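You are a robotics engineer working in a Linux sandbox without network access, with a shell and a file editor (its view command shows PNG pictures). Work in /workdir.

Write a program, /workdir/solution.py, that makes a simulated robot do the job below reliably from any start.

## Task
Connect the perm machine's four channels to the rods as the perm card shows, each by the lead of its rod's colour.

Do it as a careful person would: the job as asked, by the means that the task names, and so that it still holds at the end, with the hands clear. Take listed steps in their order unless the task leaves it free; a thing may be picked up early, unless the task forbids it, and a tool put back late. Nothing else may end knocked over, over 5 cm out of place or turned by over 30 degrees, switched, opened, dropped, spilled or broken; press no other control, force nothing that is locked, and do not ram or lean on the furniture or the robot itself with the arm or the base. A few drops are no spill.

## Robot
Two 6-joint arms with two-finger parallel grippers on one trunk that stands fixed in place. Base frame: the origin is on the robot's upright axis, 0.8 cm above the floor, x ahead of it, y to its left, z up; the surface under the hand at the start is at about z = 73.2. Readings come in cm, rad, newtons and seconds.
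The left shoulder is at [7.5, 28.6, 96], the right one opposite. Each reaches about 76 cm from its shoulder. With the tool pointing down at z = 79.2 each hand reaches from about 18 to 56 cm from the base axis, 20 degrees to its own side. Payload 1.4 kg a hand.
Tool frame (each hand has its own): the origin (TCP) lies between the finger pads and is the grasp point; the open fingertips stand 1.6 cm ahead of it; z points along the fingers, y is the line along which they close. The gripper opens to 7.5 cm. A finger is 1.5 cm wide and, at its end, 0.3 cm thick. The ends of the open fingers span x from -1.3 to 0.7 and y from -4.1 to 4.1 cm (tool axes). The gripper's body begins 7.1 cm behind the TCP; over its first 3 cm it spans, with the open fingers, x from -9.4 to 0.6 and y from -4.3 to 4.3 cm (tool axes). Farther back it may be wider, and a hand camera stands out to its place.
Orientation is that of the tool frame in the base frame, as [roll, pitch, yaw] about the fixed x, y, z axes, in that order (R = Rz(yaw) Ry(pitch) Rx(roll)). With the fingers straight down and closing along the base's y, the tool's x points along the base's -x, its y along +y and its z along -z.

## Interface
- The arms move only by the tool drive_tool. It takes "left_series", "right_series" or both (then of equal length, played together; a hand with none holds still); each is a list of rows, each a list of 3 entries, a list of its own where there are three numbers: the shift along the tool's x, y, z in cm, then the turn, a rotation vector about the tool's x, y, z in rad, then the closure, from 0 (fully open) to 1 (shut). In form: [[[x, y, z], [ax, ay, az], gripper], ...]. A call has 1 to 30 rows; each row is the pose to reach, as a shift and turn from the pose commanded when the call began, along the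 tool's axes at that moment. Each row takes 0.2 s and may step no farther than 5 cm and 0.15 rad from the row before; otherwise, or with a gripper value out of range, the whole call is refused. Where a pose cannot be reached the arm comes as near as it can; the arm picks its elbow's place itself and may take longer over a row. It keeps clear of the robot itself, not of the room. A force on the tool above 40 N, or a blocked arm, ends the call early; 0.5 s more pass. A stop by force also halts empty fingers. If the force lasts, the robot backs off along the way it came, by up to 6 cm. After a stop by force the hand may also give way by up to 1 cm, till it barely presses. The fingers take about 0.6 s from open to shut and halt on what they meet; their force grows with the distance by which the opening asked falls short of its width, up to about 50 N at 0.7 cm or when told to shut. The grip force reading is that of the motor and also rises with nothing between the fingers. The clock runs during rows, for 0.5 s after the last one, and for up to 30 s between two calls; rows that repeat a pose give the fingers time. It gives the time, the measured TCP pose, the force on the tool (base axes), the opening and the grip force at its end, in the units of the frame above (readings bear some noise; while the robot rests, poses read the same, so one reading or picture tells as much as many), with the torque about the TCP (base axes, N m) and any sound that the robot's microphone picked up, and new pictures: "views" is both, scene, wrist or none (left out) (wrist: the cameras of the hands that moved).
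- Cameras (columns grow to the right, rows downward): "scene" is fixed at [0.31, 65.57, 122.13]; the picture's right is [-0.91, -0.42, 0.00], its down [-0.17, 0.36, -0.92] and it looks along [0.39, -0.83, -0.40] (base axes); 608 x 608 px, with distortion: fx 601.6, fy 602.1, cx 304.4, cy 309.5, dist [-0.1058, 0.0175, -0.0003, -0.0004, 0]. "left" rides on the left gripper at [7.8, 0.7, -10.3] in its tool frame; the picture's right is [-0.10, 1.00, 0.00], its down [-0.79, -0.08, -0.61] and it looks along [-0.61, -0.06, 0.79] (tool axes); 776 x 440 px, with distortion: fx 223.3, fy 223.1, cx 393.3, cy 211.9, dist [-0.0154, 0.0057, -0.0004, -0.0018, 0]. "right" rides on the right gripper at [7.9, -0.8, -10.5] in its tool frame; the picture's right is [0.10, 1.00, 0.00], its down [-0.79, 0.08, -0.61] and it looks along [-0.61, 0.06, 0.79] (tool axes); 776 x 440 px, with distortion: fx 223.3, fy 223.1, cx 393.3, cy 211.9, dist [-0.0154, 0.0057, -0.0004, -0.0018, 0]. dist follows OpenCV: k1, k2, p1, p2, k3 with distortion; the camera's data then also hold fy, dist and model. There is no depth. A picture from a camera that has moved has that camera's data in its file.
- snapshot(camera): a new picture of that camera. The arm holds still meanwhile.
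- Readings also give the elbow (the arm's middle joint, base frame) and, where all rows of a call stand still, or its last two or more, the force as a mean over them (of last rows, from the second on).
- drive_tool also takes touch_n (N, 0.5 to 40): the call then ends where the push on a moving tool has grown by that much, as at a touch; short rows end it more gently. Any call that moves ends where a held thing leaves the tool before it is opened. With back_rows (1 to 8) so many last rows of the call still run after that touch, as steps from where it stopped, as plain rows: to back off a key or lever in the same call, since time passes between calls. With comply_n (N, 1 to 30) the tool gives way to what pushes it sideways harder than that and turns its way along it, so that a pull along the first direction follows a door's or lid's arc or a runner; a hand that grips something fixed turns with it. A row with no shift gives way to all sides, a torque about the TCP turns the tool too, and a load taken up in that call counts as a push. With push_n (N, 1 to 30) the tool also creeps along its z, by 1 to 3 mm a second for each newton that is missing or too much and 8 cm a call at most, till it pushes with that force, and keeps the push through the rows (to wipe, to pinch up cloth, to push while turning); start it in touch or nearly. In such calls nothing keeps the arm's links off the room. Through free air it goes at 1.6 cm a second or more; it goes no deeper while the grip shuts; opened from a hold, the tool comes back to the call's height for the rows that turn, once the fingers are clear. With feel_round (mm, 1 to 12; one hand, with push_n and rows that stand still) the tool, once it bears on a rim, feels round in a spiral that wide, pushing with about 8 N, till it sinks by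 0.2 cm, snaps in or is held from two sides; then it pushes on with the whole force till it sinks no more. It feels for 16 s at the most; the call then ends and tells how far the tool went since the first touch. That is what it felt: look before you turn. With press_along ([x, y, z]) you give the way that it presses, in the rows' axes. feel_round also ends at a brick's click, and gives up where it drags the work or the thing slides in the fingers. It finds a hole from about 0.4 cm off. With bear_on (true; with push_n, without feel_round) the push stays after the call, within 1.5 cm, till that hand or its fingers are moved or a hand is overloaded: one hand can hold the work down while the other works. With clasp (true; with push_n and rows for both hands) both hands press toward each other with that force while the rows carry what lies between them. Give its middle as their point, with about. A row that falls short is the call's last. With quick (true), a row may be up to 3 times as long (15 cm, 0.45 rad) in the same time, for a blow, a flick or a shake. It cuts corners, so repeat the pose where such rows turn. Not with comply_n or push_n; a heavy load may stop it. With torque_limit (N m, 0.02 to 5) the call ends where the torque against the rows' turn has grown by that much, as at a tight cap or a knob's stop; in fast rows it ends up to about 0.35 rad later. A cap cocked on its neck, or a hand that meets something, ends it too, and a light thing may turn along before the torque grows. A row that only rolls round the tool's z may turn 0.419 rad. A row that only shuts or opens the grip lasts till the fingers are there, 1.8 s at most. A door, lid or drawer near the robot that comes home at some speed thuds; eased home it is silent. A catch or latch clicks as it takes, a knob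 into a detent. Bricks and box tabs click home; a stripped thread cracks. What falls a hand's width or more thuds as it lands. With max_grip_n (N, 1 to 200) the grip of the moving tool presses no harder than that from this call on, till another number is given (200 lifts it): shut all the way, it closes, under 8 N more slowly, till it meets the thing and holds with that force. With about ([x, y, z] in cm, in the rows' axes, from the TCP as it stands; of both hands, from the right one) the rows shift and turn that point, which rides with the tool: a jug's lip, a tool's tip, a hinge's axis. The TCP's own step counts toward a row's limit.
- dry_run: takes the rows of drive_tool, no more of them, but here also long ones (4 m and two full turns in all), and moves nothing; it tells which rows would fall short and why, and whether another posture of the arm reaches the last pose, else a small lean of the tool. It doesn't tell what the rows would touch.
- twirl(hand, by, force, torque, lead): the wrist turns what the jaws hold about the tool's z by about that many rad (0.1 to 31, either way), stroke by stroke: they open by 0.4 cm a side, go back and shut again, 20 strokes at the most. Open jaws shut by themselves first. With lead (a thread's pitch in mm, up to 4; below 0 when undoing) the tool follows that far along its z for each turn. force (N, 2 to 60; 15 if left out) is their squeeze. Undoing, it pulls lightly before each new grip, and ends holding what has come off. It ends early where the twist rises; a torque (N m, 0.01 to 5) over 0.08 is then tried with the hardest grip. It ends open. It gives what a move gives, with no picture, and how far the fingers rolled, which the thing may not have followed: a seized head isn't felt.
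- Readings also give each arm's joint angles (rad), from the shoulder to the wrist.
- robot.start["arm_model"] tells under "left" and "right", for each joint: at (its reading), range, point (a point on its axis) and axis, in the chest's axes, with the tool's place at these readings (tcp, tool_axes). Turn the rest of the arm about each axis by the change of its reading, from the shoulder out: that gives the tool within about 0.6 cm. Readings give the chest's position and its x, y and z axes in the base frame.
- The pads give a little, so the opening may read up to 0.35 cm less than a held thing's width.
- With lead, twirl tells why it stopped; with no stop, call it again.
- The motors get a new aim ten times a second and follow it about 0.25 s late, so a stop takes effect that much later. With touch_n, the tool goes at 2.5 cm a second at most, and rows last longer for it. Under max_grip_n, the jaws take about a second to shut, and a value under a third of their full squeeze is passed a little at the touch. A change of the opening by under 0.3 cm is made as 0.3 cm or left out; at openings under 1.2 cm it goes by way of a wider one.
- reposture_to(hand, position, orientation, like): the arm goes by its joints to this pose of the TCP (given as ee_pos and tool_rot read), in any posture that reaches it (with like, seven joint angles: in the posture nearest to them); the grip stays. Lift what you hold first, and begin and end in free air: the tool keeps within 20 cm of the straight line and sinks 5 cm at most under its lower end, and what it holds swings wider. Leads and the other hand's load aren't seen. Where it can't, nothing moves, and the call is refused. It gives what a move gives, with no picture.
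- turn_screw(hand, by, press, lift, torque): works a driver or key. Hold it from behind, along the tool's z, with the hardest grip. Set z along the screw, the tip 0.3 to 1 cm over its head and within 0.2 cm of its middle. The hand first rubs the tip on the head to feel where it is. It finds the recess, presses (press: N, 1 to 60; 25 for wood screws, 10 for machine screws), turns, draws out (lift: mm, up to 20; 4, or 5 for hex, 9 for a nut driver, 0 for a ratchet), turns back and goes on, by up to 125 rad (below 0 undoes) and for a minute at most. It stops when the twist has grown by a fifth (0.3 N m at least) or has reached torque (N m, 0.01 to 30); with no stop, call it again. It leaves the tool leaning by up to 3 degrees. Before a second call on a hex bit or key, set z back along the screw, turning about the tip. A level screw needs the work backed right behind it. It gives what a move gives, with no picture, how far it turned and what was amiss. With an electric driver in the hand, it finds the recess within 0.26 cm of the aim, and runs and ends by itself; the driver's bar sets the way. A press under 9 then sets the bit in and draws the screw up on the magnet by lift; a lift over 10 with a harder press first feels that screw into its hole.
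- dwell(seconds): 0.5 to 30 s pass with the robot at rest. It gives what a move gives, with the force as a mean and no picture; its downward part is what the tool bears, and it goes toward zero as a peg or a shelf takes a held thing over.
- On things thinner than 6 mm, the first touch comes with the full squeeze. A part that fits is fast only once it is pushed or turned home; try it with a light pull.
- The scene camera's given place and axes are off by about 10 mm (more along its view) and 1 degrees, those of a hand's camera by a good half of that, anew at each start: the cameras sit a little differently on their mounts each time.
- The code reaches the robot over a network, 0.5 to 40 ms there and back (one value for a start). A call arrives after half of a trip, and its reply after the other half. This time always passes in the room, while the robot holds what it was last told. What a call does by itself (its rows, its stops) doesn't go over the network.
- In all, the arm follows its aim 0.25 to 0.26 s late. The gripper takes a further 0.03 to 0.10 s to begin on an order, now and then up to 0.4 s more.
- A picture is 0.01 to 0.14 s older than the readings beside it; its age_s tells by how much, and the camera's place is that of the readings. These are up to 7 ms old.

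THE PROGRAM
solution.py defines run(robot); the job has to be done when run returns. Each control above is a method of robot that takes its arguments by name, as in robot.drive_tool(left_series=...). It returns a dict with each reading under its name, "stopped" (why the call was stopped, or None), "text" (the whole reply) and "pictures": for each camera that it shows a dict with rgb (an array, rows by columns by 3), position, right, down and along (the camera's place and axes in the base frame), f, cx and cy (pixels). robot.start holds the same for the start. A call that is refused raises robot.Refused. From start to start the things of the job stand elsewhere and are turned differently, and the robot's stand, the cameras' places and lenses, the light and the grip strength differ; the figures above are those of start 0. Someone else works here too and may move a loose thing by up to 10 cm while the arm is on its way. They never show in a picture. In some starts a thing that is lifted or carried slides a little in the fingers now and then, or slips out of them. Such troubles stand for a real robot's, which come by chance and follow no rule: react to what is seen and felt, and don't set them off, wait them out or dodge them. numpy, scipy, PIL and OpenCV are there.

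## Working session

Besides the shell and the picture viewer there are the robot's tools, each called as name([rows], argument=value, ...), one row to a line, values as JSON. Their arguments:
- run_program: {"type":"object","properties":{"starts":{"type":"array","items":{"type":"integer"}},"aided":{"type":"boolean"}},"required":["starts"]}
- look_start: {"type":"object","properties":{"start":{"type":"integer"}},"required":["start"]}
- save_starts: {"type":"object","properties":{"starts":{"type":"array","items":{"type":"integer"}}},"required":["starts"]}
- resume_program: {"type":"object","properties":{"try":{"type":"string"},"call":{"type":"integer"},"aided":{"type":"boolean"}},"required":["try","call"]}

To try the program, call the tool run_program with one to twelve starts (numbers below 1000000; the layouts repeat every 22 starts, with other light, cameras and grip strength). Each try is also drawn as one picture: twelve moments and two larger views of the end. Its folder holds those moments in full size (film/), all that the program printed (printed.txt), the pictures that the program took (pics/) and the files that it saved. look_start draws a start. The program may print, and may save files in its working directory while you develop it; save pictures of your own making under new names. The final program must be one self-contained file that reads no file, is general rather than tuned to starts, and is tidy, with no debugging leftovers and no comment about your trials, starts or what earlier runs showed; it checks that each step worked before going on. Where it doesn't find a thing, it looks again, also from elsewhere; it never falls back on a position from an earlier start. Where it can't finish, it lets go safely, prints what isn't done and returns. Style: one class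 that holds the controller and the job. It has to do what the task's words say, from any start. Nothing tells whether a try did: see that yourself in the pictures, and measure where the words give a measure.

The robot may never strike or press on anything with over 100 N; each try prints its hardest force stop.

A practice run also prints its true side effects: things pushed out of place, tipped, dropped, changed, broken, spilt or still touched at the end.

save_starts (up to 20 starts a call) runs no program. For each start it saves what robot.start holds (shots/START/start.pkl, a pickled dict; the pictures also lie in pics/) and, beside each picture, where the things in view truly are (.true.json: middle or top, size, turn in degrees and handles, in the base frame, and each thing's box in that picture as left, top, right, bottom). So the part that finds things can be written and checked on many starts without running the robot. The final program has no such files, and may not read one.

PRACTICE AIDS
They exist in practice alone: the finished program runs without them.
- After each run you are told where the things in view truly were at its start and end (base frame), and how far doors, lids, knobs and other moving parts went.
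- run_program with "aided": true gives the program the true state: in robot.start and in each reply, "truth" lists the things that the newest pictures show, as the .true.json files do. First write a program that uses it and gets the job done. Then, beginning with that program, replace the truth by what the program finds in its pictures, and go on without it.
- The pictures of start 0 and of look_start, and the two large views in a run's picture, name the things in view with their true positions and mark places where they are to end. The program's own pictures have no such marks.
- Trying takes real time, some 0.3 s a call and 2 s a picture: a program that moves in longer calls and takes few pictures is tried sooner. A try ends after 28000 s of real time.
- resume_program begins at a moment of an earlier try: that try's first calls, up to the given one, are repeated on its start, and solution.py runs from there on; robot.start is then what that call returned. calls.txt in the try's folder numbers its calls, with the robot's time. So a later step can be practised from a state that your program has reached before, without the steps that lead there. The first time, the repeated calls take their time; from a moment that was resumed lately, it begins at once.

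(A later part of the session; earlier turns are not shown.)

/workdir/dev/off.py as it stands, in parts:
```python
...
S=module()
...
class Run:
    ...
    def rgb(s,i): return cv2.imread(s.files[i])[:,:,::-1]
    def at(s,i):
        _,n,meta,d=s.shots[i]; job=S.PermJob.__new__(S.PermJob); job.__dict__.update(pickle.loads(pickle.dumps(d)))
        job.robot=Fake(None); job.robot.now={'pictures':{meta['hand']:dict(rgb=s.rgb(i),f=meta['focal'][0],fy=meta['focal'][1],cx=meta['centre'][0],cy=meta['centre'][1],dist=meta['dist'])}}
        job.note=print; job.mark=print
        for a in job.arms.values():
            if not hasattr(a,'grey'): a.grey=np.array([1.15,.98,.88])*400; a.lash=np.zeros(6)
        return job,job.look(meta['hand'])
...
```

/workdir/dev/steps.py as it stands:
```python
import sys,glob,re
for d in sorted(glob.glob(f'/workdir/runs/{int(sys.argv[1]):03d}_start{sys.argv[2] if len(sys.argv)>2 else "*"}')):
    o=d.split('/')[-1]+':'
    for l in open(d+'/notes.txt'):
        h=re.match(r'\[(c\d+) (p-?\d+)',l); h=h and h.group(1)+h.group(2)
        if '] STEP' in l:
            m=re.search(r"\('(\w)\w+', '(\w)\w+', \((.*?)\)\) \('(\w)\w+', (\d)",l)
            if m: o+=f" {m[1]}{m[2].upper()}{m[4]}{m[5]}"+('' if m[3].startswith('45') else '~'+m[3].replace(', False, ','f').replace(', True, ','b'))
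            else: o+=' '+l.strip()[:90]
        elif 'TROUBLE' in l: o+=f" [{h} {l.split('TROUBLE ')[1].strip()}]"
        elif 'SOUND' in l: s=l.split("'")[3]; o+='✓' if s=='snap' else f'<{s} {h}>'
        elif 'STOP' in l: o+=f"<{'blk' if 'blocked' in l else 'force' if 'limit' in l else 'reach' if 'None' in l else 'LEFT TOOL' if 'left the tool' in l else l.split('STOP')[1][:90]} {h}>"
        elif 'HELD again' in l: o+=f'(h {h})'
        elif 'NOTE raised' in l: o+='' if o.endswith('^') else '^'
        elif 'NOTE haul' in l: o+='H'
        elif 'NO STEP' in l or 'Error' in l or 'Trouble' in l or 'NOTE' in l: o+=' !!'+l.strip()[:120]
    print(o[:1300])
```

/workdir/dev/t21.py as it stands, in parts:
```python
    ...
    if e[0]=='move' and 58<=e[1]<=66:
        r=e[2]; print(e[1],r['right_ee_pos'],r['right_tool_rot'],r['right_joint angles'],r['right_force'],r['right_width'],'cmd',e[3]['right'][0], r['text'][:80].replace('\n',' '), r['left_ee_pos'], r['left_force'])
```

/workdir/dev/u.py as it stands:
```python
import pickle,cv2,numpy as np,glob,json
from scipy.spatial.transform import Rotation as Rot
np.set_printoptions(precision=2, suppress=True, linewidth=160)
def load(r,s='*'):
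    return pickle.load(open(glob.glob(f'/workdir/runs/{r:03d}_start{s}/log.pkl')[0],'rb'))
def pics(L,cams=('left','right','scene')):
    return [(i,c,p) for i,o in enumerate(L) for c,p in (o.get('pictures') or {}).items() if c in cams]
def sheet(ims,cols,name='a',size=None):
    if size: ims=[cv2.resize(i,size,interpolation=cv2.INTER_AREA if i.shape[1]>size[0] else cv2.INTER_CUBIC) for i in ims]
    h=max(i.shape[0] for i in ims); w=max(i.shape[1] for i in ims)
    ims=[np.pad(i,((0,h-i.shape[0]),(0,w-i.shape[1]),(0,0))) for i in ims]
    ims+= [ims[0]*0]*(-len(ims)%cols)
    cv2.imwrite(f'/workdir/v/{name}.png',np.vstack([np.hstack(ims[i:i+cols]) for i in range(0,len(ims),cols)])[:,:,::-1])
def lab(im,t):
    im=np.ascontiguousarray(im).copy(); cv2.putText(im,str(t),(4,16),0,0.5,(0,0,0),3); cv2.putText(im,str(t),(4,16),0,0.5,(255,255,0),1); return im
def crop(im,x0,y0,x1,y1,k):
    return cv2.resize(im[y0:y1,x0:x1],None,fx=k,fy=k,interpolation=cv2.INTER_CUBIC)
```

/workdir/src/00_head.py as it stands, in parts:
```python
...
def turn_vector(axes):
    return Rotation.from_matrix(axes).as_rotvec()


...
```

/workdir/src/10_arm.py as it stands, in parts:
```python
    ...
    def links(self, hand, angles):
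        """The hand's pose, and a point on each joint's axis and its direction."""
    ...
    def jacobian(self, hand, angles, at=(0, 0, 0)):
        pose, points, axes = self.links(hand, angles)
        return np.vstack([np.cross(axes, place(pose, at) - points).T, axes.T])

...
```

run_program(starts=[21,13,2,6,7,9])

```text
start 21: the program ran to its end; ended at 852 s after 434 calls; force stops 0; side effects: none; picture: runs/023_start21/film.png
truly, at the start (base frame, cm): red lead middle [45.5, 16.1, 75.2]; red plug middle [47.9, 39.2, 75.6], turned 174.0 degrees; red plug middle [42.5, -7.0, 75.6], turned 171.0 degrees; blue lead middle [45.6, 2.9, 75.2]; blue plug middle [45.4, 25.5, 75.6], turned -164.0 degrees; blue plug middle [43.1, -20.2, 75.6], turned 177.0 degrees; yellow lead middle [49.2, 5.6, 75.2]; yellow plug middle [50.1, 28.9, 75.6], turned 177.0 degrees; yellow plug middle [48.1, -17.7, 75.6], turned 177.0 degrees; green lead middle [61.5, 11.2, 75.2]; green plug middle [69.0, 33.2, 75.7], turned 161.0 degrees; green plug middle [53.8, -10.8, 75.6], turned 162.0 degrees
truly, at the end (base frame, cm): red lead middle [46.3, 3.3, 76.9]; red plug middle [58.4, 9.3, 79.1], turned 87.0 degrees; red plug middle [58.4, -4.4, 79.1], turned -95.0 degrees; blue lead middle [49.8, 7.7, 77.2]; blue plug middle [59.2, 23.7, 79.1], turned 88.0 degrees; blue plug middle [58.0, -9.2, 79.1], turned -96.0 degrees; yellow lead middle [48.1, 1.0, 76.8]; yellow plug middle [58.7, 14.1, 79.1], turned 87.0 degrees; yellow plug middle [57.6, -14.0, 79.2], turned -96.0 degrees; green lead middle [47.3, 9.4, 76.8]; green plug middle [59.0, 18.9, 79.1], turned 87.0 degrees; green plug middle [59.0, 0.3, 79.1], turned -95.0 degrees
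Done: the four channels are connected to the rods as the card shows.
seated 8 steps 12 ssssssss [1.3  1.31 1.25 1.29 1.28 1.31 1.27 1.23]

start 13: the program ran to its end; ended at 758 s after 396 calls; force stops 0; side effects: none; picture: runs/023_start13/film.png
truly, at the start (base frame, cm): red lead middle [37.3, -12.5, 75.0]; red plug middle [40.5, 10.5, 75.4], turned 172.0 degrees; red plug middle [33.8, -35.6, 75.4], turned 172.0 degrees; blue lead middle [43.4, -12.0, 75.0]; blue plug middle [46.8, 11.0, 75.4], turned 171.0 degrees; blue plug middle [39.8, -35.0, 75.4], turned 171.0 degrees; yellow lead middle [52.9, -29.3, 75.0]; yellow plug middle [49.1, -6.4, 75.4], turned -170.0 degrees; yellow plug middle [56.6, -52.3, 75.4], turned -170.0 degrees; green lead middle [49.3, -17.3, 75.0]; green plug middle [52.4, 5.8, 75.4], turned 172.0 degrees; green plug middle [45.9, -40.3, 75.4], turned 172.0 degrees; perm rod holder middle [59.2, -30.9, 78.2], turned -101.0 degrees; perm machine middle [62.0, -6.4, 80.6], turned -94.0 degrees
truly, at the end (base frame, cm): red lead middle [42.1, -20.2, 76.7]; red plug middle [54.9, -13.5, 78.9], turned 88.0 degrees; red plug middle [53.4, -28.4, 78.9], turned -96.0 degrees; blue lead middle [46.0, -15.6, 76.9]; blue plug middle [55.4, 0.9, 78.9], turned 88.0 degrees; blue plug middle [53.0, -33.2, 78.9], turned -97.0 degrees; yellow lead middle [43.9, -22.4, 76.7]; yellow plug middle [55.0, -8.7, 78.9], turned 88.0 degrees; yellow plug middle [52.5, -37.9, 78.9], turned -96.0 degrees; green lead middle [43.0, -13.3, 76.6]; green plug middle [55.2, -3.9, 78.9], turned 88.0 degrees; green plug middle [54.0, -23.6, 78.9], turned -96.0 degrees; perm rod holder middle [60.4, -31.5, 78.1], turned -96.0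 degrees
Done: the four channels are connected to the rods as the card shows.
seated 8 steps 10 ssssssss [1.32 1.3  1.26 1.2  1.22 1.38 1.33 1.33]

start 2: the program ran to its end; ended at 613 s after 322 calls; force stops 0; side effects: none; picture: runs/023_start2/film.png
truly, at the start (base frame, cm): red lead middle [37.6, -15.9, 73.9]; red plug middle [40.0, 7.2, 74.3], turned 174.0 degrees; red plug middle [35.0, -39.1, 74.3], turned 174.0 degrees; blue lead middle [46.6, 1.0, 73.9]; blue plug middle [53.3, 23.3, 74.3], turned 164.0 degrees; blue plug middle [39.8, -21.2, 74.3], turned 164.0 degrees; yellow lead middle [44.5, -1.3, 74.1]; yellow plug middle [45.7, 20.9, 74.3], turned 154.0 degrees; yellow plug middle [45.5, -23.7, 74.4], turned 164.0 degrees; green lead middle [47.9, -9.1, 74.0]; green plug middle [47.1, 14.0, 74.4], turned -172.0 degrees; green plug middle [46.8, -32.4, 74.3], turned 179.0 degrees; perm rod holder middle [58.9, -23.6, 77.0], turned -92.0 degrees; perm machine middle [62.4, 0.7, 79.5], turned -90.0 degrees
truly, at the end (base frame, cm): red lead middle [42.7, -12.8, 75.8]; red plug middle [55.4, -6.6, 77.8], turned 91.0 degrees; red plug middle [54.4, -20.5, 77.8], turned -95.0 degrees; blue lead middle [46.0, -8.9, 75.7]; blue plug middle [55.2, 7.7, 77.8], turned 92.0 degrees; blue plug middle [54.0, -25.2, 77.8], turned -96.0 degrees; yellow lead middle [44.8, -15.6, 75.7]; yellow plug middle [55.4, -1.8, 77.8], turned 91.0 degrees; yellow plug middle [53.5, -30.1, 77.8], turned -95.0 degrees; green lead middle [43.4, -6.0, 75.4]; green plug middle [55.3, 3.0, 77.8], turned 91.0 degrees; green plug middle [54.8, -15.7, 77.8], turned -95.0 degrees
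Done: the four channels are connected to the rods as the card shows.
seated 8 steps 9 ssssssss [1.31 1.33 1.39 1.3  1.28 1.3  1.23 1.31]

start 6: the program ran to its end; ended at 738 s after 385 calls; force stops 0; side effects: none; picture: runs/023_start6/film.png
truly, at the start (base frame, cm): red lead middle [40.9, -14.2, 73.5]; red plug middle [31.9, 6.4, 73.8], turned -138.0 degrees; red plug middle [43.7, -37.1, 73.8], turned -174.0 degrees; blue lead middle [36.1, 7.7, 73.4]; blue plug middle [32.4, 30.7, 73.8], turned -171.0 degrees; blue plug middle [39.6, -15.4, 73.8], turned -171.0 degrees; yellow lead middle [41.3, -2.4, 73.4]; yellow plug middle [36.5, 20.2, 73.8], turned -172.0 degrees; yellow plug middle [44.5, -24.7, 73.8], turned 170.0 degrees; green lead middle [46.9, 1.9, 73.4]; green plug middle [46.4, 25.2, 73.8], turned -179.0 degrees; green plug middle [47.1, -21.4, 73.8], turned -179.0 degrees; perm machine middle [54.3, 10.7, 79.0], turned -82.0 degrees; perm rod holder middle [56.7, -14.6, 76.5], turned -83.0 degrees
truly, at the end (base frame, cm): red lead middle [38.5, -3.7, 75.1]; red plug middle [48.1, 2.9, 77.3], turned 96.0 degrees; red plug middle [51.7, -12.9, 77.3], turned -84.0 degrees; blue lead middle [41.7, -1.3, 76.3]; blue plug middle [46.5, 17.2, 77.3], turned 97.0 degrees; blue plug middle [52.2, -17.6, 77.3], turned -84.0 degrees; yellow lead middle [40.7, -8.8, 75.2]; yellow plug middle [47.6, 7.6, 77.3], turned 97.0 degrees; yellow plug middle [52.8, -22.4, 77.3], turned -83.0 degrees; green lead middle [37.8, 1.0, 75.1]; green plug middle [47.0, 12.4, 77.4], turned 95.0 degrees; green plug middle [51.1, -8.1, 77.3], turned -83.0 degrees
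Done: the four channels are connected to the rods as the card shows.
seated 8 steps 10 ssssssss [1.2  1.31 1.29 1.31 1.25 1.22 1.27 1.26]

start 7: the program ran to its end; ended at 780 s after 414 calls; force stops 2, the hardest at 40 N; side effects: none; picture: runs/023_start7/film.png
truly, at the start (base frame, cm): red lead middle [31.2, -16.1, 74.1]; red plug middle [30.8, 7.2, 74.5], turned -179.0 degrees; red plug middle [31.4, -39.4, 74.5], turned -179.0 degrees; blue lead middle [37.7, -2.2, 74.1]; blue plug middle [39.4, 21.1, 74.5], turned 176.0 degrees; blue plug middle [35.7, -25.4, 74.5], turned 176.0 degrees; yellow lead middle [44.5, -2.3, 74.1]; yellow plug middle [50.0, 20.4, 74.5], turned 169.0 degrees; yellow plug middle [40.3, -25.1, 74.5], turned 179.0 degrees; green lead middle [44.8, 1.7, 74.2]; green plug middle [42.8, 24.8, 74.5], turned 180.0 degrees; green plug middle [45.3, -21.2, 74.5], turned 167.0 degrees; perm machine middle [54.2, 2.1, 79.7], turned -91.0 degrees; perm rod holder middle [54.5, -22.5, 77.2], turned -87.0 degrees
truly, at the end (base frame, cm): red lead middle [35.7, -12.6, 75.8]; red plug middle [46.8, -4.7, 78.0], turned 88.0 degrees; red plug middle [48.6, -19.9, 78.0], turned -91.0 degrees; blue lead middle [40.2, -7.4, 75.7]; blue plug middle [47.4, 9.6, 78.0], turned 89.0 degrees; blue plug middle [48.5, -24.7, 78.0], turned -92.0 degrees; yellow lead middle [38.8, -13.1, 75.9]; yellow plug middle [47.1, 0.0, 78.0], turned 88.0 degrees; yellow plug middle [48.4, -29.5, 78.1], turned -91.0 degrees; green lead middle [37.0, -7.7, 76.0]; green plug middle [47.3, 4.8, 78.0], turned 88.0 degrees; green plug middle [48.7, -15.1, 78.0], turned -91.0 degrees; perm rod holder middle [55.8, -22.4, 77.2], turned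 -91.0 degrees
The green lead: the hand was stopped on its way.
The blue lead: the fingers didn't shut on the plug alone.
Done: the four channels are connected to the rods as the card shows.
seated 8 steps 12 ssssssss [1.32 1.23 1.2  1.37 1.3  1.2  1.27 1.22]

start 9: the program ran to its end; ended at 549 s after 290 calls; force stops 0; side effects: none; picture: runs/023_start9/film.png
truly, at the start (base frame, cm): red lead middle [36.5, -10.9, 75.2]; red plug middle [37.0, 12.4, 75.6], turned 178.0 degrees; red plug middle [35.5, -34.2, 75.6], turned 177.0 degrees; blue lead middle [34.0, -1.9, 75.2]; blue plug middle [33.2, 21.4, 75.6], turned -176.0 degrees; blue plug middle [33.7, -25.2, 75.6], turned 179.0 degrees; yellow lead middle [39.2, 2.9, 75.2]; yellow plug middle [38.1, 26.1, 75.6], turned -177.0 degrees; yellow plug middle [40.1, -20.4, 75.6], turned -177.0 degrees; green lead middle [44.2, -1.2, 75.2]; green plug middle [42.4, 22.0, 75.6], turned -176.0 degrees; green plug middle [45.9, -24.5, 75.6], turned -176.0 degrees; perm rod holder middle [56.3, -19.9, 78.2], turned -98.0 degrees; perm machine middle [57.5, 4.3, 80.7], turned -87.0 degrees
truly, at the end (base frame, cm): red lead middle [38.7, -10.7, 77.1]; red plug middle [50.7, -3.2, 79.1], turned 93.0 degrees; red plug middle [50.9, -17.9, 79.1], turned -92.0 degrees; blue lead middle [41.7, -5.9, 77.6]; blue plug middle [50.0, 11.1, 79.1], turned 94.0 degrees; blue plug middle [50.6, -22.7, 79.1], turned -93.0 degrees; yellow lead middle [41.0, -11.7, 76.8]; yellow plug middle [50.5, 1.6, 79.1], turned 93.0 degrees; yellow plug middle [50.4, -27.5, 79.1], turned -93.0 degrees; green lead middle [39.7, -6.1, 76.8]; green plug middle [50.2, 6.3, 79.1], turned 94.0 degrees; green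 plug middle [51.1, -13.2, 79.1], turned -92.0 degrees
Done: the four channels are connected to the rods as the card shows.
seated 8 steps 8 ssssssss [1.29 1.31 1.3  1.26 1.32 1.36 1.22 1.13]
```

```bash
cd /workdir/dev; python steps.py 23
```

```text
023_start13: yLm2~35b0, 0 gRm1(h c86p31)✓ rRm3✓ bRh2✓ yRh3✓ rRh1✓ gRh0~0f0, 0 bRm0✓ gRh0✓ yRm2✓
023_start2: gRm1(h c38p16)✓ gRh0✓ bLm0(h c104p39)✓ yLm2✓ rRh1✓ rRm3✓ yRh3✓ bRh2~0b0, 0(h c272p102) bRh2✓
023_start21: gLm1~35f-20, -30(h c57p23) gLh0✓ yLm2✓ bLm0~0f0, 0(h c175p66) rLh1✓ rLm3(h c226p82)✓ yRh3~0f0, 0 bLm0✓ bRh2~0f0, 0 gLm1✓ bRh2✓ yRh3✓
023_start6: bRh2~0b0, 0(h c40p17) rRm3✓ yRm2✓ rRh1✓ gLh0✓ bRh2(h c239p89)✓ yRh3✓ bRm0✓ gLm1~0f0, 0 gLm1✓<reach c378p139>
023_start7: gRm1(h c44p17)✓ rRh1✓ rRm3✓ bRm0✓ gRh0~35f20, 0<force c173p62> [c173p62 the hand was stopped on its way] yLm2~35b0, 0(h c201p71) yRm2✓<reach c238p81> gRh0✓<reach c282p97> yRh3~0f0, 0 bRh2<force c309p104> [c309p104 the fingers didn't shut on the plug alone] bRh2✓ yRh3✓<reach c408p143>
023_start9: gRm1✓ gRh0✓ yRm2✓ rRh1✓ rRm3✓ bRm0✓ bRh2✓ yRh3(h c267p101)✓
```

```bash
cd /workdir; cp -r src src_v3; grep -E '^\[c(16[0-9]|17[0-6]|30[0-9]|31[0-2]) ' runs/023_start7/notes.txt | cut -c1-220; cd dev; cat > t23.py <<'E'
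from off import *
r=Run(23,7)
sheet([lab(r.rgb(i)[::-1,::-1][100:400,188:588].repeat(1,0),i) for i in (61,62,63,103,104,105)],3,'a')
np.set_printoptions(precision=3,suppress=True,linewidth=200)
for e in r.moves:
    if 170<=e[1]<=174 or 306<=e[1]<=310:
        x=e[2]; q=np.array(x['right_joint angles'])[S.JOINTS]; print(e[1],x['right_ee_pos'],x['right_force'],x['right_width'],q,(e[3]['right'][0]-q)*S.STIFFNESS,x.get('heard'))
E
python t23.py
```

```text
[c162 p59 319s] MARK step
[c164 p60 324s] scan 1 b(34.5,-27.4,-102) y(39.1,-25.8,-93) g(45.0,-26.7,-57) y(49.7,18.8,78) ['machine', 'holder']
[c164 p60 324s] STEP ('green', 'right', (35, False, 20, 0)) ('holder', 0) 5.65 [ 45.02 -26.74  73.8 ] (array([ 40.  , -30.92,  73.84]), -60)
[c166 p61 330s] hover [-0.11  0.04  0.01] -3.16
[c166 p61 330s] finger place 0.00 0
[c168 p62 332s] plug 23 0.91 0.07 [ 44.93 -26.72   0.65  -1.05  -0.02   0.  ]
[c169 p62 334s] settle [ 0.01 -0.45  0.24]
[c171 p62 338s] settle [0.31 0.9  1.33]
[c173 p62 340s] STOP stopped in row 5 (right hand): the force on the tool passed its limit at 40 N (the readings are from after the stop); the commanded pose is now the measured one []
[c173 p62 340s] TROUBLE the hand was stopped on its way
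[c175 p62 343s] MARK step
[c301 p103 585s] hover [-0.05 -0.22  0.  ] -0.14
[c301 p103 585s] finger place 0.00 0
[c303 p104 588s] plug 30 0.87 2.08 [ 34.42 -27.86   0.82  -1.39  -0.01  -0.03]
[c304 p104 590s] settle [-1.01  1.82  0.99]
[c306 p104 594s] settle [-0.77  1.77  0.81]
[c308 p104 598s] settle [-0.37  1.84  0.77]
[c309 p104 599s] STOP stopped in row 1 (right hand): the force on the tool passed its limit at 40 N (the readings are from after the stop); the commanded pose is now the measured one []
[c309 p104 599s] width 0.00 0.20
[c309 p104 599s] TROUBLE the fingers didn't shut on the plug alone
[c311 p104 602s] MARK step
170 [46.2, -24.69, 78.21] [-0.5, 0.2, -3.5] 2.69 [ 0.23   0.457  2.327 -0.243  2.054  1.26 ] [ 0.269 -1.403 -1.344  0.177 -0.087  0.119] None
171 [46.42, -24.78, 77.73] [-7.4, 0.8, 15.4] 2.69 [ 0.243  0.487  2.33  -0.288  2.094  1.26 ] [-0.255  4.836  1.604 -0.342 -0.195  0.059] None
172 [45.73, -25.13, 77.87] [4.0, 1.2, -1.9] 2.69 [ 0.229  0.459  2.347 -0.262  2.068  1.26 ] [-0.365 -1.199  1.011  0.198 -0.217  0.148] None
173 [45.79, -24.68, 76.6] [-1.7, 0.3, 3.9] 2.69 [ 0.241  0.51   2.347 -0.314  2.072  1.265] [ 0.134  3.714 -0.26  -0.286 -0.258  0.097] None
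174 [46.06, -24.55, 76.78] [-1.2, -0.6, 0.3] 3.5 [ 0.241  0.51   2.347 -0.325  2.07   1.267] [ 0.    0.    0.    0.11  0.02 -0.02] None
306 [37.07, -24.4, 76.53] [-5.6, 4.4, 21.5] 2.69 [0.473 0.546 2.189 0.504 2.381 1.909] [-2.63   5.101 -4.625  1.043 -0.302 -0.292] None
307 [36.85, -24.72, 76.9] [1.1, 5.6, 7.7] 2.66 [0.457 0.482 2.271 0.415 2.36  1.923] [-2.035  0.924 -4.957  2.298 -0.08  -0.504] None
308 [37.2, -24.78, 76.47] [-5.4, 6.6, 26.1] 2.69 [0.466 0.546 2.199 0.483 2.395 1.904] [-2.755  5.402 -3.534  1.026 -0.43  -0.314] None
309 [36.38, -25.09, 76.33] [-1.3, 1.4, 4.3] 0.0 [0.471 0.552 2.203 0.515 2.396 1.897] [-3.155  4.922 -3.854  0.706 -0.44  -0.244] None
310 [36.46, -25.03, 76.41] [1.2, 0.5, 0.6] 2.69 [0.471 0.55  2.203 0.511 2.398 1.897] [ 0.    0.16  0.    0.04 -0.02  0.  ] None
```

View /workdir/v/a.png

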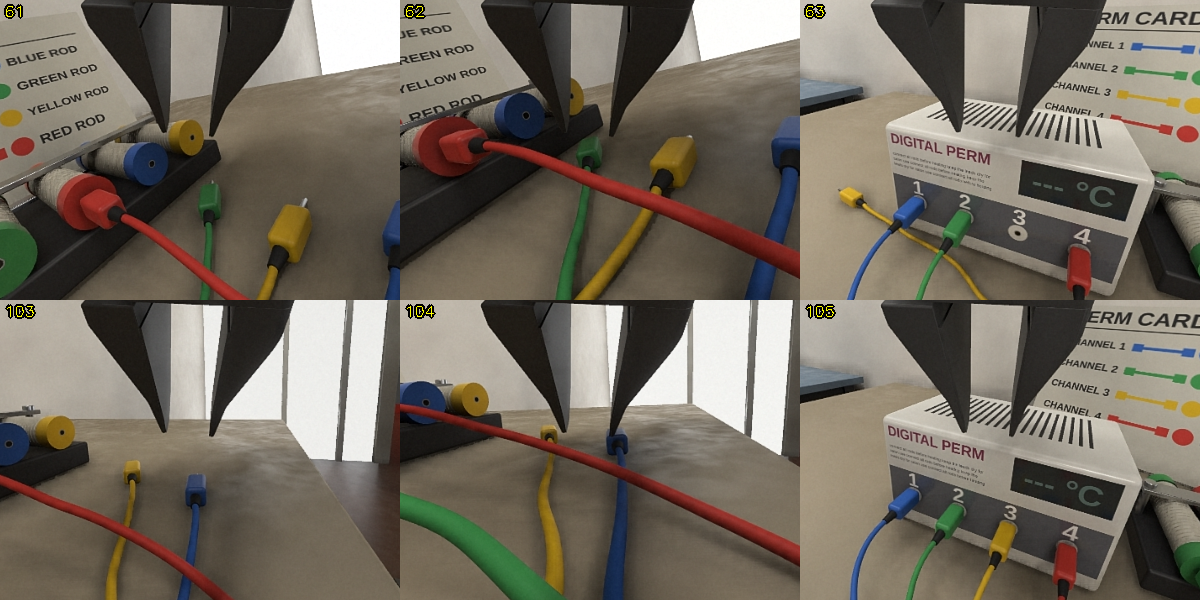

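```bash
cd /workdir/dev; cat > t23.py <<'E'
from off import *
r=Run(23,7)
np.set_printoptions(precision=3,suppress=True,linewidth=200)
for e in r.moves:
    if 280<=e[1]<=307:
        x=e[2]; q=np.array(x['right_joint angles'])[S.JOINTS]; print(e[1],x['right_ee_pos'],x['right_force'],q,((e[3]['right'][0]-q)*S.STIFFNESS).round(1),[l[:150] for l in x['text'].split('\n') if 'reach' in l or 'clear' in l])
job,_=r.at(104); print(job.arms['right'].limits)
E
python t23.py
```

```text
280 [47.15, -14.64, 79.9] [-4.5, 6.0, -5.5] [ 0.457  0.494  2.311 -0.541  1.932  0.379] [-2.1 -4.4 -7.6 -1.3  0.6 -0.5] []
281 [46.82, -14.33, 79.45] [-4.2, -0.6, 3.3] [ 0.463  0.501  2.311 -0.534  1.923  0.37 ] [ 0.6 -0.1 -3.9  1.3  0.1 -0.4] []
282 [46.81, -14.31, 79.53] [0.0, 0.2, 0.1] [ 0.464  0.499  2.311 -0.534  1.925  0.37 ] [ 0.5  0.  -3.9  1.3  0.  -0.4] ["right hand out of reach, approached as far as the arm can: row 1 (row 1: the arm can't take that pose from this posture; short by 0.0 cm and 0.052 rad"]
283 [44.88, -14.57, 83.47] [4.4, 0.1, -3.1] [ 0.485  0.318  2.443 -0.56   1.953  0.428] [ 0.6 -2.3 -8.3  2.2  0.1 -0.3] []
284 [33.21, -18.47, 88.3] [0.0, 0.7, -3.1] [0.365 0.047 2.164 0.637 1.6   0.368] [  1.2   7.1 -17.8   2.    0.3  -0.3] []
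286 [39.85, -25.11, 80.55] [-4.4, 0.4, 0.2] [-0.005  0.391  2.117  0.51   1.527  1.445] [  2.2   3.6 -13.9   2.1   0.6   0.1] []
288 [39.62, -24.81, 76.26] [-4.0, -0.8, 1.4] [0.    0.52  2.138 0.384 1.522 1.443] [  2.5   1.8 -12.    1.9   0.8  -0.1] []
290 [39.91, -24.8, 75.48] [-6.6, -3.7, 13.1] [0.002 0.555 2.124 0.368 1.524 1.447] [  2.8   3.4 -10.1   1.4   0.8   0.1] []
291 [39.39, -24.85, 75.36] [-7.0, -3.7, 13.8] [0.002 0.557 2.124 0.391 1.527 1.447] [  2.8   3.3 -10.1   1.2   0.8   0.1] []
292 [40.19, -24.84, 79.0] [4.1, 0.4, -2.7] [-0.016  0.415  2.176  0.375  1.491  1.443] [  2.1  -0.4 -11.7   2.2   0.5  -0.1] []
294 [40.94, -30.27, 75.44] [-0.7, -1.8, 5.0] [-0.154  0.653  1.944  0.485  1.471  0.902] [ 2.1  1.4 -9.4  1.6  0.9 -0.1] []
295 [41.02, -30.12, 75.32] [-7.3, -2.2, 10.4] [-0.148  0.675  1.908  0.527  1.477  0.92 ] [  3.3   3.6 -10.4   1.2   0.8   0.1] []
296 [41.57, -29.84, 75.41] [-4.1, -2.1, 9.4] [-0.14   0.675  1.902  0.515  1.471  0.927] [  2.7   3.6 -10.    1.4   0.9   0.1] []
297 [42.53, -29.96, 79.11] [5.3, 0.4, -1.4] [-0.161  0.545  1.955  0.492  1.424  0.923] [  2.5  -0.1 -11.8   2.1   0.7  -0.1] []
298 [32.61, -18.17, 87.9] [5.0, 0.8, -0.5] [0.386 0.059 2.166 0.648 1.613 0.379] [  1.9   6.6 -14.6   2.    0.5  -0.3] []
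300 [35.57, -24.67, 80.45] [-3.3, -3.6, 0.7] [0.457 0.374 2.215 0.656 2.318 1.943] [  0.8   3.4 -11.4   1.8   0.6  -0.2] []
302 [37.06, -24.27, 76.99] [-6.5, 1.9, 10.6] [0.452 0.499 2.215 0.487 2.327 1.922] [-1.2  3.1 -8.3  1.3  0.6 -0.4] []
304 [37.16, -24.19, 76.72] [-5.6, 6.5, 19.1] [0.473 0.543 2.175 0.529 2.368 1.915] [-2.4  5.1 -5.3  1.   0.2 -0.3] []
305 [36.76, -24.41, 76.95] [2.5, 6.8, 5.4] [0.463 0.489 2.25  0.449 2.349 1.927] [-1.8  0.4 -5.   2.2  0.  -0.4] []
306 [37.07, -24.4, 76.53] [-5.6, 4.4, 21.5] [0.473 0.546 2.189 0.504 2.381 1.909] [-2.6  5.1 -4.6  1.  -0.3 -0.3] []
307 [36.85, -24.72, 76.9] [1.1, 5.6, 7.7] [0.457 0.482 2.271 0.415 2.36  1.923] [-2.   0.9 -5.   2.3 -0.1 -0.5] []
[[-2.583 -1.536  0.035 -1.536  0.035 -2.059]
 [ 3.019  2.059  3.054  1.536  3.107  2.059]]
```

```bash
cd /workdir/dev; cat > t24.py <<'E'
from off import *
import sys
np.set_printoptions(precision=3,suppress=True,linewidth=200)
def desync(r):
    job,_=r.at(0); out=[]
    for e in r.moves:
        x=e[2]; row={}
        for h in S.SIDE:
            q=np.array(x[h+'_joint angles'])[S.JOINTS]; J=job.jacobian(h,q)
            tau=J[:3].T@x[h+'_force']/100+J[3:].T@x[h+'_moment']
            row[h]=e[3][h][0]-q+tau/S.STIFFNESS
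        out.append((e[1],row,e))
    return out
if __name__=='__main__':
  r=Run(23,7)
  for n,row,e in desync(r):
    if 262<=n<=288 or n in(300,310,320): print(n,row['right'],e[3]['right'][0],e[2]['right_force'],e[2].get('heard'),'reach' in e[2]['text'])
  for st in (2,6,7,9,13,21):
    d=desync(Run(23,st))
    for h in S.SIDE:
        a=np.array([row[h] for n,row,e in d]); bad=[n for n,row,e in d if abs(row[h]).max()>.06]
        print(st,h,np.median(a,0),np.percentile(abs(a-np.median(a,0)),90,axis=0),len(bad),bad[:3],bad[-3:])
E
python t24.py
```

```text
262 [ 0.007 -0.051 -0.053  0.062  0.009 -0.04 ] [ 0.519  0.408  2.381 -0.451  1.987  0.367] [4.0, 1.3, -2.0] None False
264 [ 0.002 -0.017 -0.053  0.165  0.013 -0.038] [ 0.517  0.402  2.33  -0.435  1.962  0.371] [-0.3, -1.1, -3.2] None False
266 [ 0.    -0.008 -0.055  0.164  0.016 -0.033] [ 0.485  0.481  2.28  -0.423  1.949  0.354] [-4.1, -1.4, 1.6] None False
268 [ 0.005 -0.035 -0.049  0.086 -0.001 -0.024] [ 0.519  0.398  2.374 -0.429  1.984  0.408] [4.1, 1.3, -3.7] None False
270 [-0.    -0.001 -0.048  0.157  0.014 -0.037] [ 0.488  0.474  2.283 -0.423  1.953  0.351] [-4.5, -1.2, 1.5] None False
272 [ 0.     0.004 -0.047  0.199  0.004 -0.038] [ 0.474  0.506  2.238 -0.406  1.942  0.339] [-7.9, -1.3, 1.9] None False
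273 [ 0.007 -0.021 -0.055  0.065 -0.033 -0.025] [ 0.476  0.435  2.294 -0.523  1.964  0.346] [4.2, 3.2, -6.5] None False
275 [ 0.005 -0.026 -0.052  0.042 -0.054 -0.029] [ 0.465  0.442  2.274 -0.534  1.962  0.338] [1.5, 3.7, -5.0] None False
276 [ 0.011 -0.032 -0.061  0.047 -0.051 -0.026] [ 0.452  0.44   2.245 -0.601  1.98   0.336] [-4.6, 4.1, -2.5] None False
278 [ 0.01  -0.019 -0.061  0.04  -0.051 -0.03 ] [ 0.437  0.435  2.226 -0.672  1.998  0.331] [-3.9, 4.8, -6.5] snap False
280 [ 0.012 -0.021 -0.065  0.006 -0.063 -0.025] [ 0.431  0.439  2.216 -0.668  1.993  0.33 ] [-4.5, 6.0, -5.5] None False
281 [ 0.011 -0.012 -0.042  0.139  0.017 -0.04 ] [ 0.47   0.499  2.263 -0.404  1.93   0.329] [-4.2, -0.6, 3.3] None False
282 [ 0.007 -0.    -0.049  0.127  0.    -0.038] [ 0.47   0.499  2.263 -0.404  1.93   0.329] [0.0, 0.2, 0.1] None True
283 [ 0.001 -0.02  -0.111  0.201  0.013 -0.036] [ 0.493  0.29   2.339 -0.338  1.963  0.396] [4.4, 0.1, -3.1] None False
284 [ 0.017  0.098 -0.213  0.198  0.031 -0.019] [0.38  0.135 1.942 0.835 1.63  0.342] [0.0, 0.7, -3.1] None False
286 [ 0.032  0.052 -0.153  0.306  0.056 -0.011] [0.023 0.436 1.943 0.716 1.583 1.456] [-4.4, 0.4, 0.2] None False
288 [ 0.03   0.027 -0.131  0.289  0.074 -0.028] [0.031 0.542 1.988 0.576 1.6   1.432] [-4.0, -0.8, 1.4] None False
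300 [ 0.     0.049 -0.121  0.282  0.077 -0.038] [0.468 0.416 2.073 0.836 2.374 1.926] [-3.3, -3.6, 0.7] None False
310 [ 0.001 -0.003 -0.007 -0.018  0.013  0.002] [0.471 0.552 2.203 0.515 2.396 1.897] [1.2, 0.5, 0.6] None False
320 [ 0.004  0.035  0.004  0.2   -0.005 -0.006] [0.394 0.57  1.422 0.921 1.603 0.11 ] [-7.2, -2.3, -1.5] None False
2 left [-0.001 -0.024 -0.009 -0.113 -0.012 -0.012] [0.005 0.044 0.015 0.218 0.039 0.014] 187 [2, 4, 6] [318, 320, 322]
2 right [-0.001 -0.008 -0.004 -0.    -0.014 -0.001] [0.009 0.031 0.012 0.118 0.041 0.015] 61 [1, 2, 4] [318, 320, 322]
6 left [-0.002 -0.007 -0.009 -0.015 -0.015 -0.005] [0.012 0.042 0.018 0.192 0.054 0.031] 61 [2, 4, 6] [382, 383, 385]
6 right [-0.004 -0.009 -0.004  0.001 -0.021 -0.004] [0.01  0.03  0.013 0.145 0.048 0.022] 76 [1, 2, 4] [333, 383, 385]
7 left [-0.007 -0.034 -0.    -0.099 -0.02  -0.023] [0.008 0.015 0.022 0.123 0.019 0.011] 184 [2, 4, 6] [306, 307, 308]
7 right [ 0.002 -0.004 -0.003  0.018 -0.007 -0.004] [0.013 0.036 0.06  0.162 0.052 0.034] 150 [15, 19, 21] [410, 412, 414]
9 left [-0.002 -0.023 -0.011 -0.113 -0.016 -0.017] [0.003 0.003 0.004 0.023 0.014 0.006] 179 [2, 4, 6] [286, 288, 290]
9 right [-0.001 -0.003 -0.001  0.009 -0.01  -0.001] [0.011 0.033 0.013 0.162 0.043 0.027] 103 [1, 2, 4] [285, 286, 288]
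13 left [-0.007 -0.028 -0.004 -0.127 -0.022 -0.019] [0.007 0.019 0.008 0.112 0.021 0.012] 236 [2, 4, 6] [392, 394, 396]
13 right [-0.003  0.003 -0.001  0.016 -0.009 -0.004] [0.008 0.032 0.013 0.154 0.032 0.018] 126 [1, 2, 4] [391, 392, 394]
21 left [-0.002 -0.007 -0.001 -0.015 -0.003 -0.007] [0.008 0.034 0.013 0.157 0.034 0.022] 198 [2, 4, 6] [431, 432, 434]
21 right [-0.001 -0.012 -0.009 -0.05  -0.014 -0.008] [0.006 0.031 0.011 0.123 0.034 0.015] 144 [1, 2, 4] [427, 432, 434]
```

```bash
cd /workdir/dev; cat > t25.py <<'E'
from t24 import *
r=Run(23,7); job,_=r.at(0)
def show(r,h,rng):
  for n,row,e in desync(r):
    if n in rng:
        q=np.array(e[2][h+'_joint angles'])[S.JOINTS]; a,b=job.links(h,e[3][h][0])[0],job.links(h,q)[0]
        print(n,row[h],'q',q,'dp',(a[0]-b[0]).round(1),'dr',S.turn_vector(a[1]@b[1].T),e[2].get('heard'),[l[60:230] for l in e[2]['text'].split('\n') if 'reach' in l])
show(r,'right',list(range(226,246))+list(range(402,415)))
show(Run(23,6),'left',range(372,386))
E
python t25.py
```

```text
226 [-0.007  0.031 -0.005  0.09   0.02  -0.031] q [0.824 0.672 1.845 0.003 2.143 0.723] dp [ 0.9  0.3 -0.2] dr [-0.002 -0.014  0.003] None []
228 [-0.014  0.031  0.004  0.131  0.036 -0.028] q [0.812 0.688 1.819 0.    2.138 0.702] dp [ 0.9  0.3 -0.3] dr [ 0.005 -0.008  0.004] None []
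229 [-0.003 -0.022 -0.003 -0.07  -0.021 -0.002] q [ 0.806  0.688  1.819 -0.007  2.14   0.702] dp [1.8 0.  2.1] dr [ 0.035 -0.07  -0.022] None []
231 [ 0.006 -0.011 -0.015 -0.058 -0.048  0.002] q [ 0.798  0.686  1.827 -0.033  2.131  0.698] dp [ 2.1 -0.2  2.4] dr [ 0.026 -0.079 -0.037] None []
232 [ 0.004 -0.013 -0.005 -0.067 -0.034 -0.005] q [ 0.791  0.691  1.808 -0.01   2.129  0.696] dp [ 4.1 -0.3  4.1] dr [ 0.063 -0.163 -0.079] None []
234 [-0.01   0.002  0.005 -0.004 -0.021 -0.02 ] q [ 0.784  0.695  1.813 -0.038  2.135  0.698] dp [ 5.6 -0.8  6. ] dr [ 0.083 -0.226 -0.119] snap []
236 [ 0.001 -0.003  0.    -0.025 -0.039 -0.006] q [ 0.782  0.696  1.808 -0.035  2.131  0.686] dp [ 5.8 -1.   5.6] dr [ 0.085 -0.225 -0.125] None []
237 [ 0.     0.023  0.008  0.094  0.029 -0.03 ] q [ 0.794  0.702  1.803 -0.023  2.121  0.686] dp [-0.5 -0.5 -1.2] dr [-0.046  0.027  0.016] None []
238 [ 0.004  0.014 -0.013  0.007  0.008 -0.019] q [ 0.794  0.7    1.803 -0.024  2.121  0.686] dp [-0.6 -0.5 -1.3] dr [-0.048  0.029  0.015] None ["ow 1 (row 1: the arm can't take that pose from this posture; short by 0.0 cm and 0.052 rad)"]
239 [ 0.009  0.006 -0.072  0.01  -0.005  0.005] q [0.817 0.553 1.885 0.012 2.131 0.733] dp [-0.1  0.   0.8] dr [-0.048  0.014  0.   ] None []
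240 [ 0.014  0.023 -0.119 -0.022  0.008  0.008] q [0.36  0.115 2.1   0.686 1.604 0.372] dp [0.1 0.  1.4] dr [-0.038  0.038  0.019] None []
242 [ 0.012 -0.008 -0.061  0.026  0.039 -0.016] q [ 0.307  0.415  2.22  -0.044  2.203  0.927] dp [ 0.  -0.6  0.5] dr [-0.061  0.031 -0.008] None []
244 [ 0.002 -0.01  -0.049  0.063  0.038 -0.043] q [ 0.307  0.541  2.232 -0.223  2.204  0.888] dp [ 0.4 -0.7  0.7] dr [-0.064  0.03   0.005] None []
402 [ 0.008 -0.014 -0.007 -0.026 -0.021 -0.012] q [ 0.019  0.393  2.381 -0.468  1.611  0.065] dp [ 8.9 -0.6 12.8] dr [-0.021 -0.509 -0.014] None []
404 [ 0.005 -0.015 -0.002 -0.016 -0.015 -0.015] q [ 0.017  0.401  2.374 -0.476  1.606  0.059] dp [ 9.3 -0.6 14.2] dr [-0.021 -0.555 -0.014] snap []
406 [ 0.003 -0.022 -0.012 -0.053 -0.024 -0.007] q [ 0.021  0.405  2.36  -0.445  1.613  0.061] dp [ 7.4 -0.5  9.5] dr [-0.017 -0.392 -0.005] None []
407 [ 0.007 -0.02  -0.005  0.003 -0.016 -0.   ] q [ 0.019  0.407  2.358 -0.426  1.606  0.054] dp [-1.7 -0.2 -0.6] dr [-0.016  0.067  0.007] None []
408 [ 0.004 -0.021  0.011  0.068 -0.01  -0.013] q [ 0.021  0.408  2.358 -0.428  1.606  0.056] dp [-1.7 -0.3 -0.6] dr [-0.017  0.068  0.006] None ["ow 1 (row 1: the arm can't take that pose from this posture; short by 0.0 cm and 0.07 rad)"]
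409 [ 0.012 -0.006 -0.085  0.104  0.039 -0.004] q [ 0.026  0.204  2.471 -0.382  1.611  0.068] dp [-0.4  0.2  0.3] dr [-0.019  0.081 -0.005] None []
410 [-0.028  0.113 -0.116  0.345 -0.027 -0.032] q [0.754 0.586 1.435 0.548 1.874 0.475] dp [ 0.6  0.2 -0.6] dr [-0.028  0.079  0.018] None []
412 [ 0.002  0.034 -0.125 -0.01  -0.035 -0.001] q [0.213 0.223 2.011 0.26  1.71  0.232] dp [0.6 0.2 0.6] dr [-0.006  0.048  0.019] None []
414 [ 0.071  0.07  -0.169  0.118  0.034  0.05 ] q [-0.744  0.019  1.77   1.162  1.422 -0.723] dp [1.6 0.2 2.8] dr [-0.024  0.042  0.018] None []
372 [-0.005  0.018 -0.006  0.054  0.033  0.   ] q [ 0.548  0.501  2.185 -0.269  2.012  0.503] dp [7.3 0.4 6.8] dr [-0.098 -0.319  0.151] None []
374 [-0.007  0.019 -0.005  0.056  0.045 -0.008] q [ 0.541  0.504  2.189 -0.291  2.009  0.501] dp [8.3 0.7 8.6] dr [-0.118 -0.381  0.18 ] snap []
376 [-0.001  0.016 -0.007  0.106  0.008 -0.005] q [ 0.536  0.504  2.171 -0.258  1.995  0.501] dp [7.  0.6 6.6] dr [-0.08  -0.292  0.141] None []
377 [ 0.001  0.    -0.005  0.028 -0.018 -0.005] q [ 0.545  0.511  2.166 -0.241  1.981  0.506] dp [-0.8  0.9 -1.1] dr [ 0.031  0.051 -0.002] None []
378 [-0.011  0.018 -0.     0.046 -0.011 -0.011] q [ 0.546  0.51   2.166 -0.241  1.983  0.506] dp [-0.8  0.9 -1.1] dr [ 0.031  0.052 -0.002] None ["w 1 (row 1: the arm can't take that pose from this posture; short by 0.0 cm and 0.052 rad)"]
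379 [ 0.011  0.005 -0.082  0.074 -0.024  0.021] q [ 0.572  0.333  2.255 -0.222  2.007  0.529] dp [-0.3 -0.   0.3] dr [0.037 0.06  0.005] None []
380 [-0.005  0.092 -0.096  0.255 -0.007 -0.02 ] q [0.524 0.354 1.841 0.38  1.871 0.56 ] dp [ 0.7 -0.2 -0.5] dr [ 0.039  0.065 -0.009] None []
382 [ 0.07   0.037 -0.137  0.121  0.051  0.054] q [-0.759  0.056  1.77   1.105  1.398 -0.78 ] dp [ 1.4 -0.4  3. ] dr [ 0.043  0.028 -0.01 ] None []
383 [ 0.073  0.04  -0.137  0.101  0.038  0.054] q [-0.759  0.056  1.77   1.105  1.398 -0.78 ] dp [ 1.4 -0.4  3. ] dr [ 0.043  0.028 -0.01 ] None []
385 [ 0.071  0.037 -0.139  0.106  0.049  0.052] q [-0.759  0.056  1.77   1.105  1.396 -0.78 ] dp [ 1.4 -0.3  3. ] dr [ 0.044  0.029 -0.009] None []
```

```bash
cd /workdir/dev; cat > t25.py <<'E'
from t24 import *
def rel(r):
  job,_=r.at(0)
  for h in S.SIDE:
    last=None; acc=[]; qo=None
    for e in r.moves:
        x=e[2]; q=np.array(x[h+'_joint angles'])[S.JOINTS]; a,b=job.links(h,e[3][h][0])[0],job.links(h,q)[0]
        d=np.r_[a[0]-b[0],100*S.turn_vector(a[1]@b[1].T)]
        w=x[h+'_width']
        if last is not None and last<1.6 and w>2:
            print(h[0],e[1],'free before',np.mean(acc,0).round(1),len(acc),'at release',d.round(1),'reach' in x['text']); acc=[]
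        if w>2 and qo is not None and abs(q-qo).max()>.1: acc.append(d)
        last=w; qo=q
    print(h[0],'end',np.mean(acc,0).round(1))
rel(Run(23,7)); rel(Run(23,13))
r=Run(23,7); print([e[2]['text'] for e in r.moves if e[1]==238][0][-700:])
E
python t25.py
```

```text
l 204 free before [-0.  -0.4  0.1 -1.  -1.1 -0.2] 9 at release [-0.7 -1.  -0.8 -2.8 -1.4 -2.9] False
l end [-0.5 -0.5  0.6 -0.  -1.1 -0. ]
r 67 free before [ 0.1  0.2 -0.1  0.3 -0.8  0.4] 11 at release [-0.3 -0.2  0.2 -0.7  0.7  1.1] False
r 99 free before [-0.5 -0.4  0.  -0.9  0.9 -0.3] 5 at release [-0.7 -0.1 -0.4  0.1  2.7 -0.1] False
r 131 free before [-0.3 -0.  -0.2  0.   0.2 -0.2] 4 at release [-0.   0.   0.   0.6  0.5 -0. ] False
r 161 free before [-0.1  0.1  0.3  0.8 -0.9  0.4] 3 at release [-0.4 -0.1  0.2  0.8  1.3  0. ] False
r 238 free before [ 0.  -0.  -0.2 -0.4 -0.2  0. ] 14 at release [-0.6 -0.5 -1.3 -4.8  2.9  1.5] True
r 282 free before [ 0.1 -0.3  0.9 -5.3  2.8  0.4] 4 at release [-0.6 -0.3 -0.5 -7.1  7.2  2.9] True
r 296 free before [ 1.   0.1  1.8 -6.6  6.6  2.5] 4 at release [ 0.7 -0.3  0.5 -7.9  6.9  2.4] False
r 310 free before [ 0.8 -0.2  2.  -8.1  6.6  3.1] 4 at release [-0.1 -0.  -0.1 -0.1  0.6 -0. ] False
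r 364 free before [-0.1  0.1  0.  -0.9  0.1  0.9] 10 at release [-0.7 -0.3 -0.  -1.3  2.1  0.7] False
r 408 free before [-0.4 -0.1  0.1 -0.7  0.  -0.3] 4 at release [-1.7 -0.3 -0.6 -1.7  6.8  0.6] True
r end [ 0.6  0.2  0.8 -1.9  6.3  1.3]
l 72 free before [ 0.  -0.4 -0.  -1.  -1.  -0.3] 7 at release [-0.9  0.  -1.1 -0.7  3.9  0.7] False
l end [ 0.  -0.1 -0.1  0.3 -1.1  0.2]
r 103 free before [-0.  -0.  -0.1 -0.2 -0.2  0.4] 18 at release [0.1 0.1 0.4 1.1 0.2 0. ] False
r 144 free before [-0.3  0.  -0.2 -0.2  0.3  0.2] 5 at release [-0.4 -0.1 -0.   0.4  1.6 -0.3] False
r 186 free before [-0.4 -0.3 -0.1 -1.1  1.   0.1] 5 at release [-0.8 -0.1 -0.8 -0.5  3.6 -0.4] False
r 226 free before [-0.  -0.  -0.2 -0.2  0.2 -0.2] 5 at release [-0.4  0.  -0.4  1.   1.9 -0.4] False
r 262 free before [-0.1 -0.1  0.3 -0.4 -0.9 -0.1] 5 at release [-0.4  0.1  0.   0.6  1.7  0.1] False
r 279 free before [-0.2 -0.  -0.2 -0.   0.6 -0.2] 5 at release [-0.6  0.2 -0.8  1.6  1.2  0.1] False
r 311 free before [ 0.2  0.1  0.2  0.2 -1.3  1. ] 5 at release [-0.3 -0.1 -1.  -0.6  2.8  0.2] False
r 343 free before [-0.2 -0.3 -0.1 -0.7 -0.  -0.2] 4 at release [-0.1 -0.1  0.1 -0.1  0.7  1.1] False
r 390 free before [-0.2 -0.1 -0.   0.2 -0.1  0. ] 11 at release [ 0.   0.3  0.4  0.5 -0.4  0.2] False
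r end [-0.2 -0.1  0.   0.   0.6  0.3]
elbow: [10.2, 33.61, 122.18]
right_ee_pos: [45.49, 1.14, 79.8]
right_tool_rot: [3.037, 0.829, 3.009]
right_force: [-0.2, 0.0, 2.0]
right_mean force: [-0.13, -0.22, 0.39]
right_moment: [0.01, 0.04, 0.0]
right_width: 2.69
right_finger_force: 0.1
right_joint angles: [0.794, 0.7, 0.0, 1.803, -0.024, 2.121, 0.686]
right_elbow: [19.3, -16.41, 116.19]
right hand out of reach, approached as far as the arm can: row 1 (row 1: the arm can't take that pose from this posture; short by 0.0 cm and 0.052 rad)
right joints allow a turn about the tool's z of: [1.396, -2.793]
chest position: [-0.0, -0.01, 96.0]
chest axes: [[1.0, 0.0, 0.0], [0.0, 1.0, 0.0], [0.0, 0.0, 1.0]]
stops so far: 1, the hardest at 40 N
```

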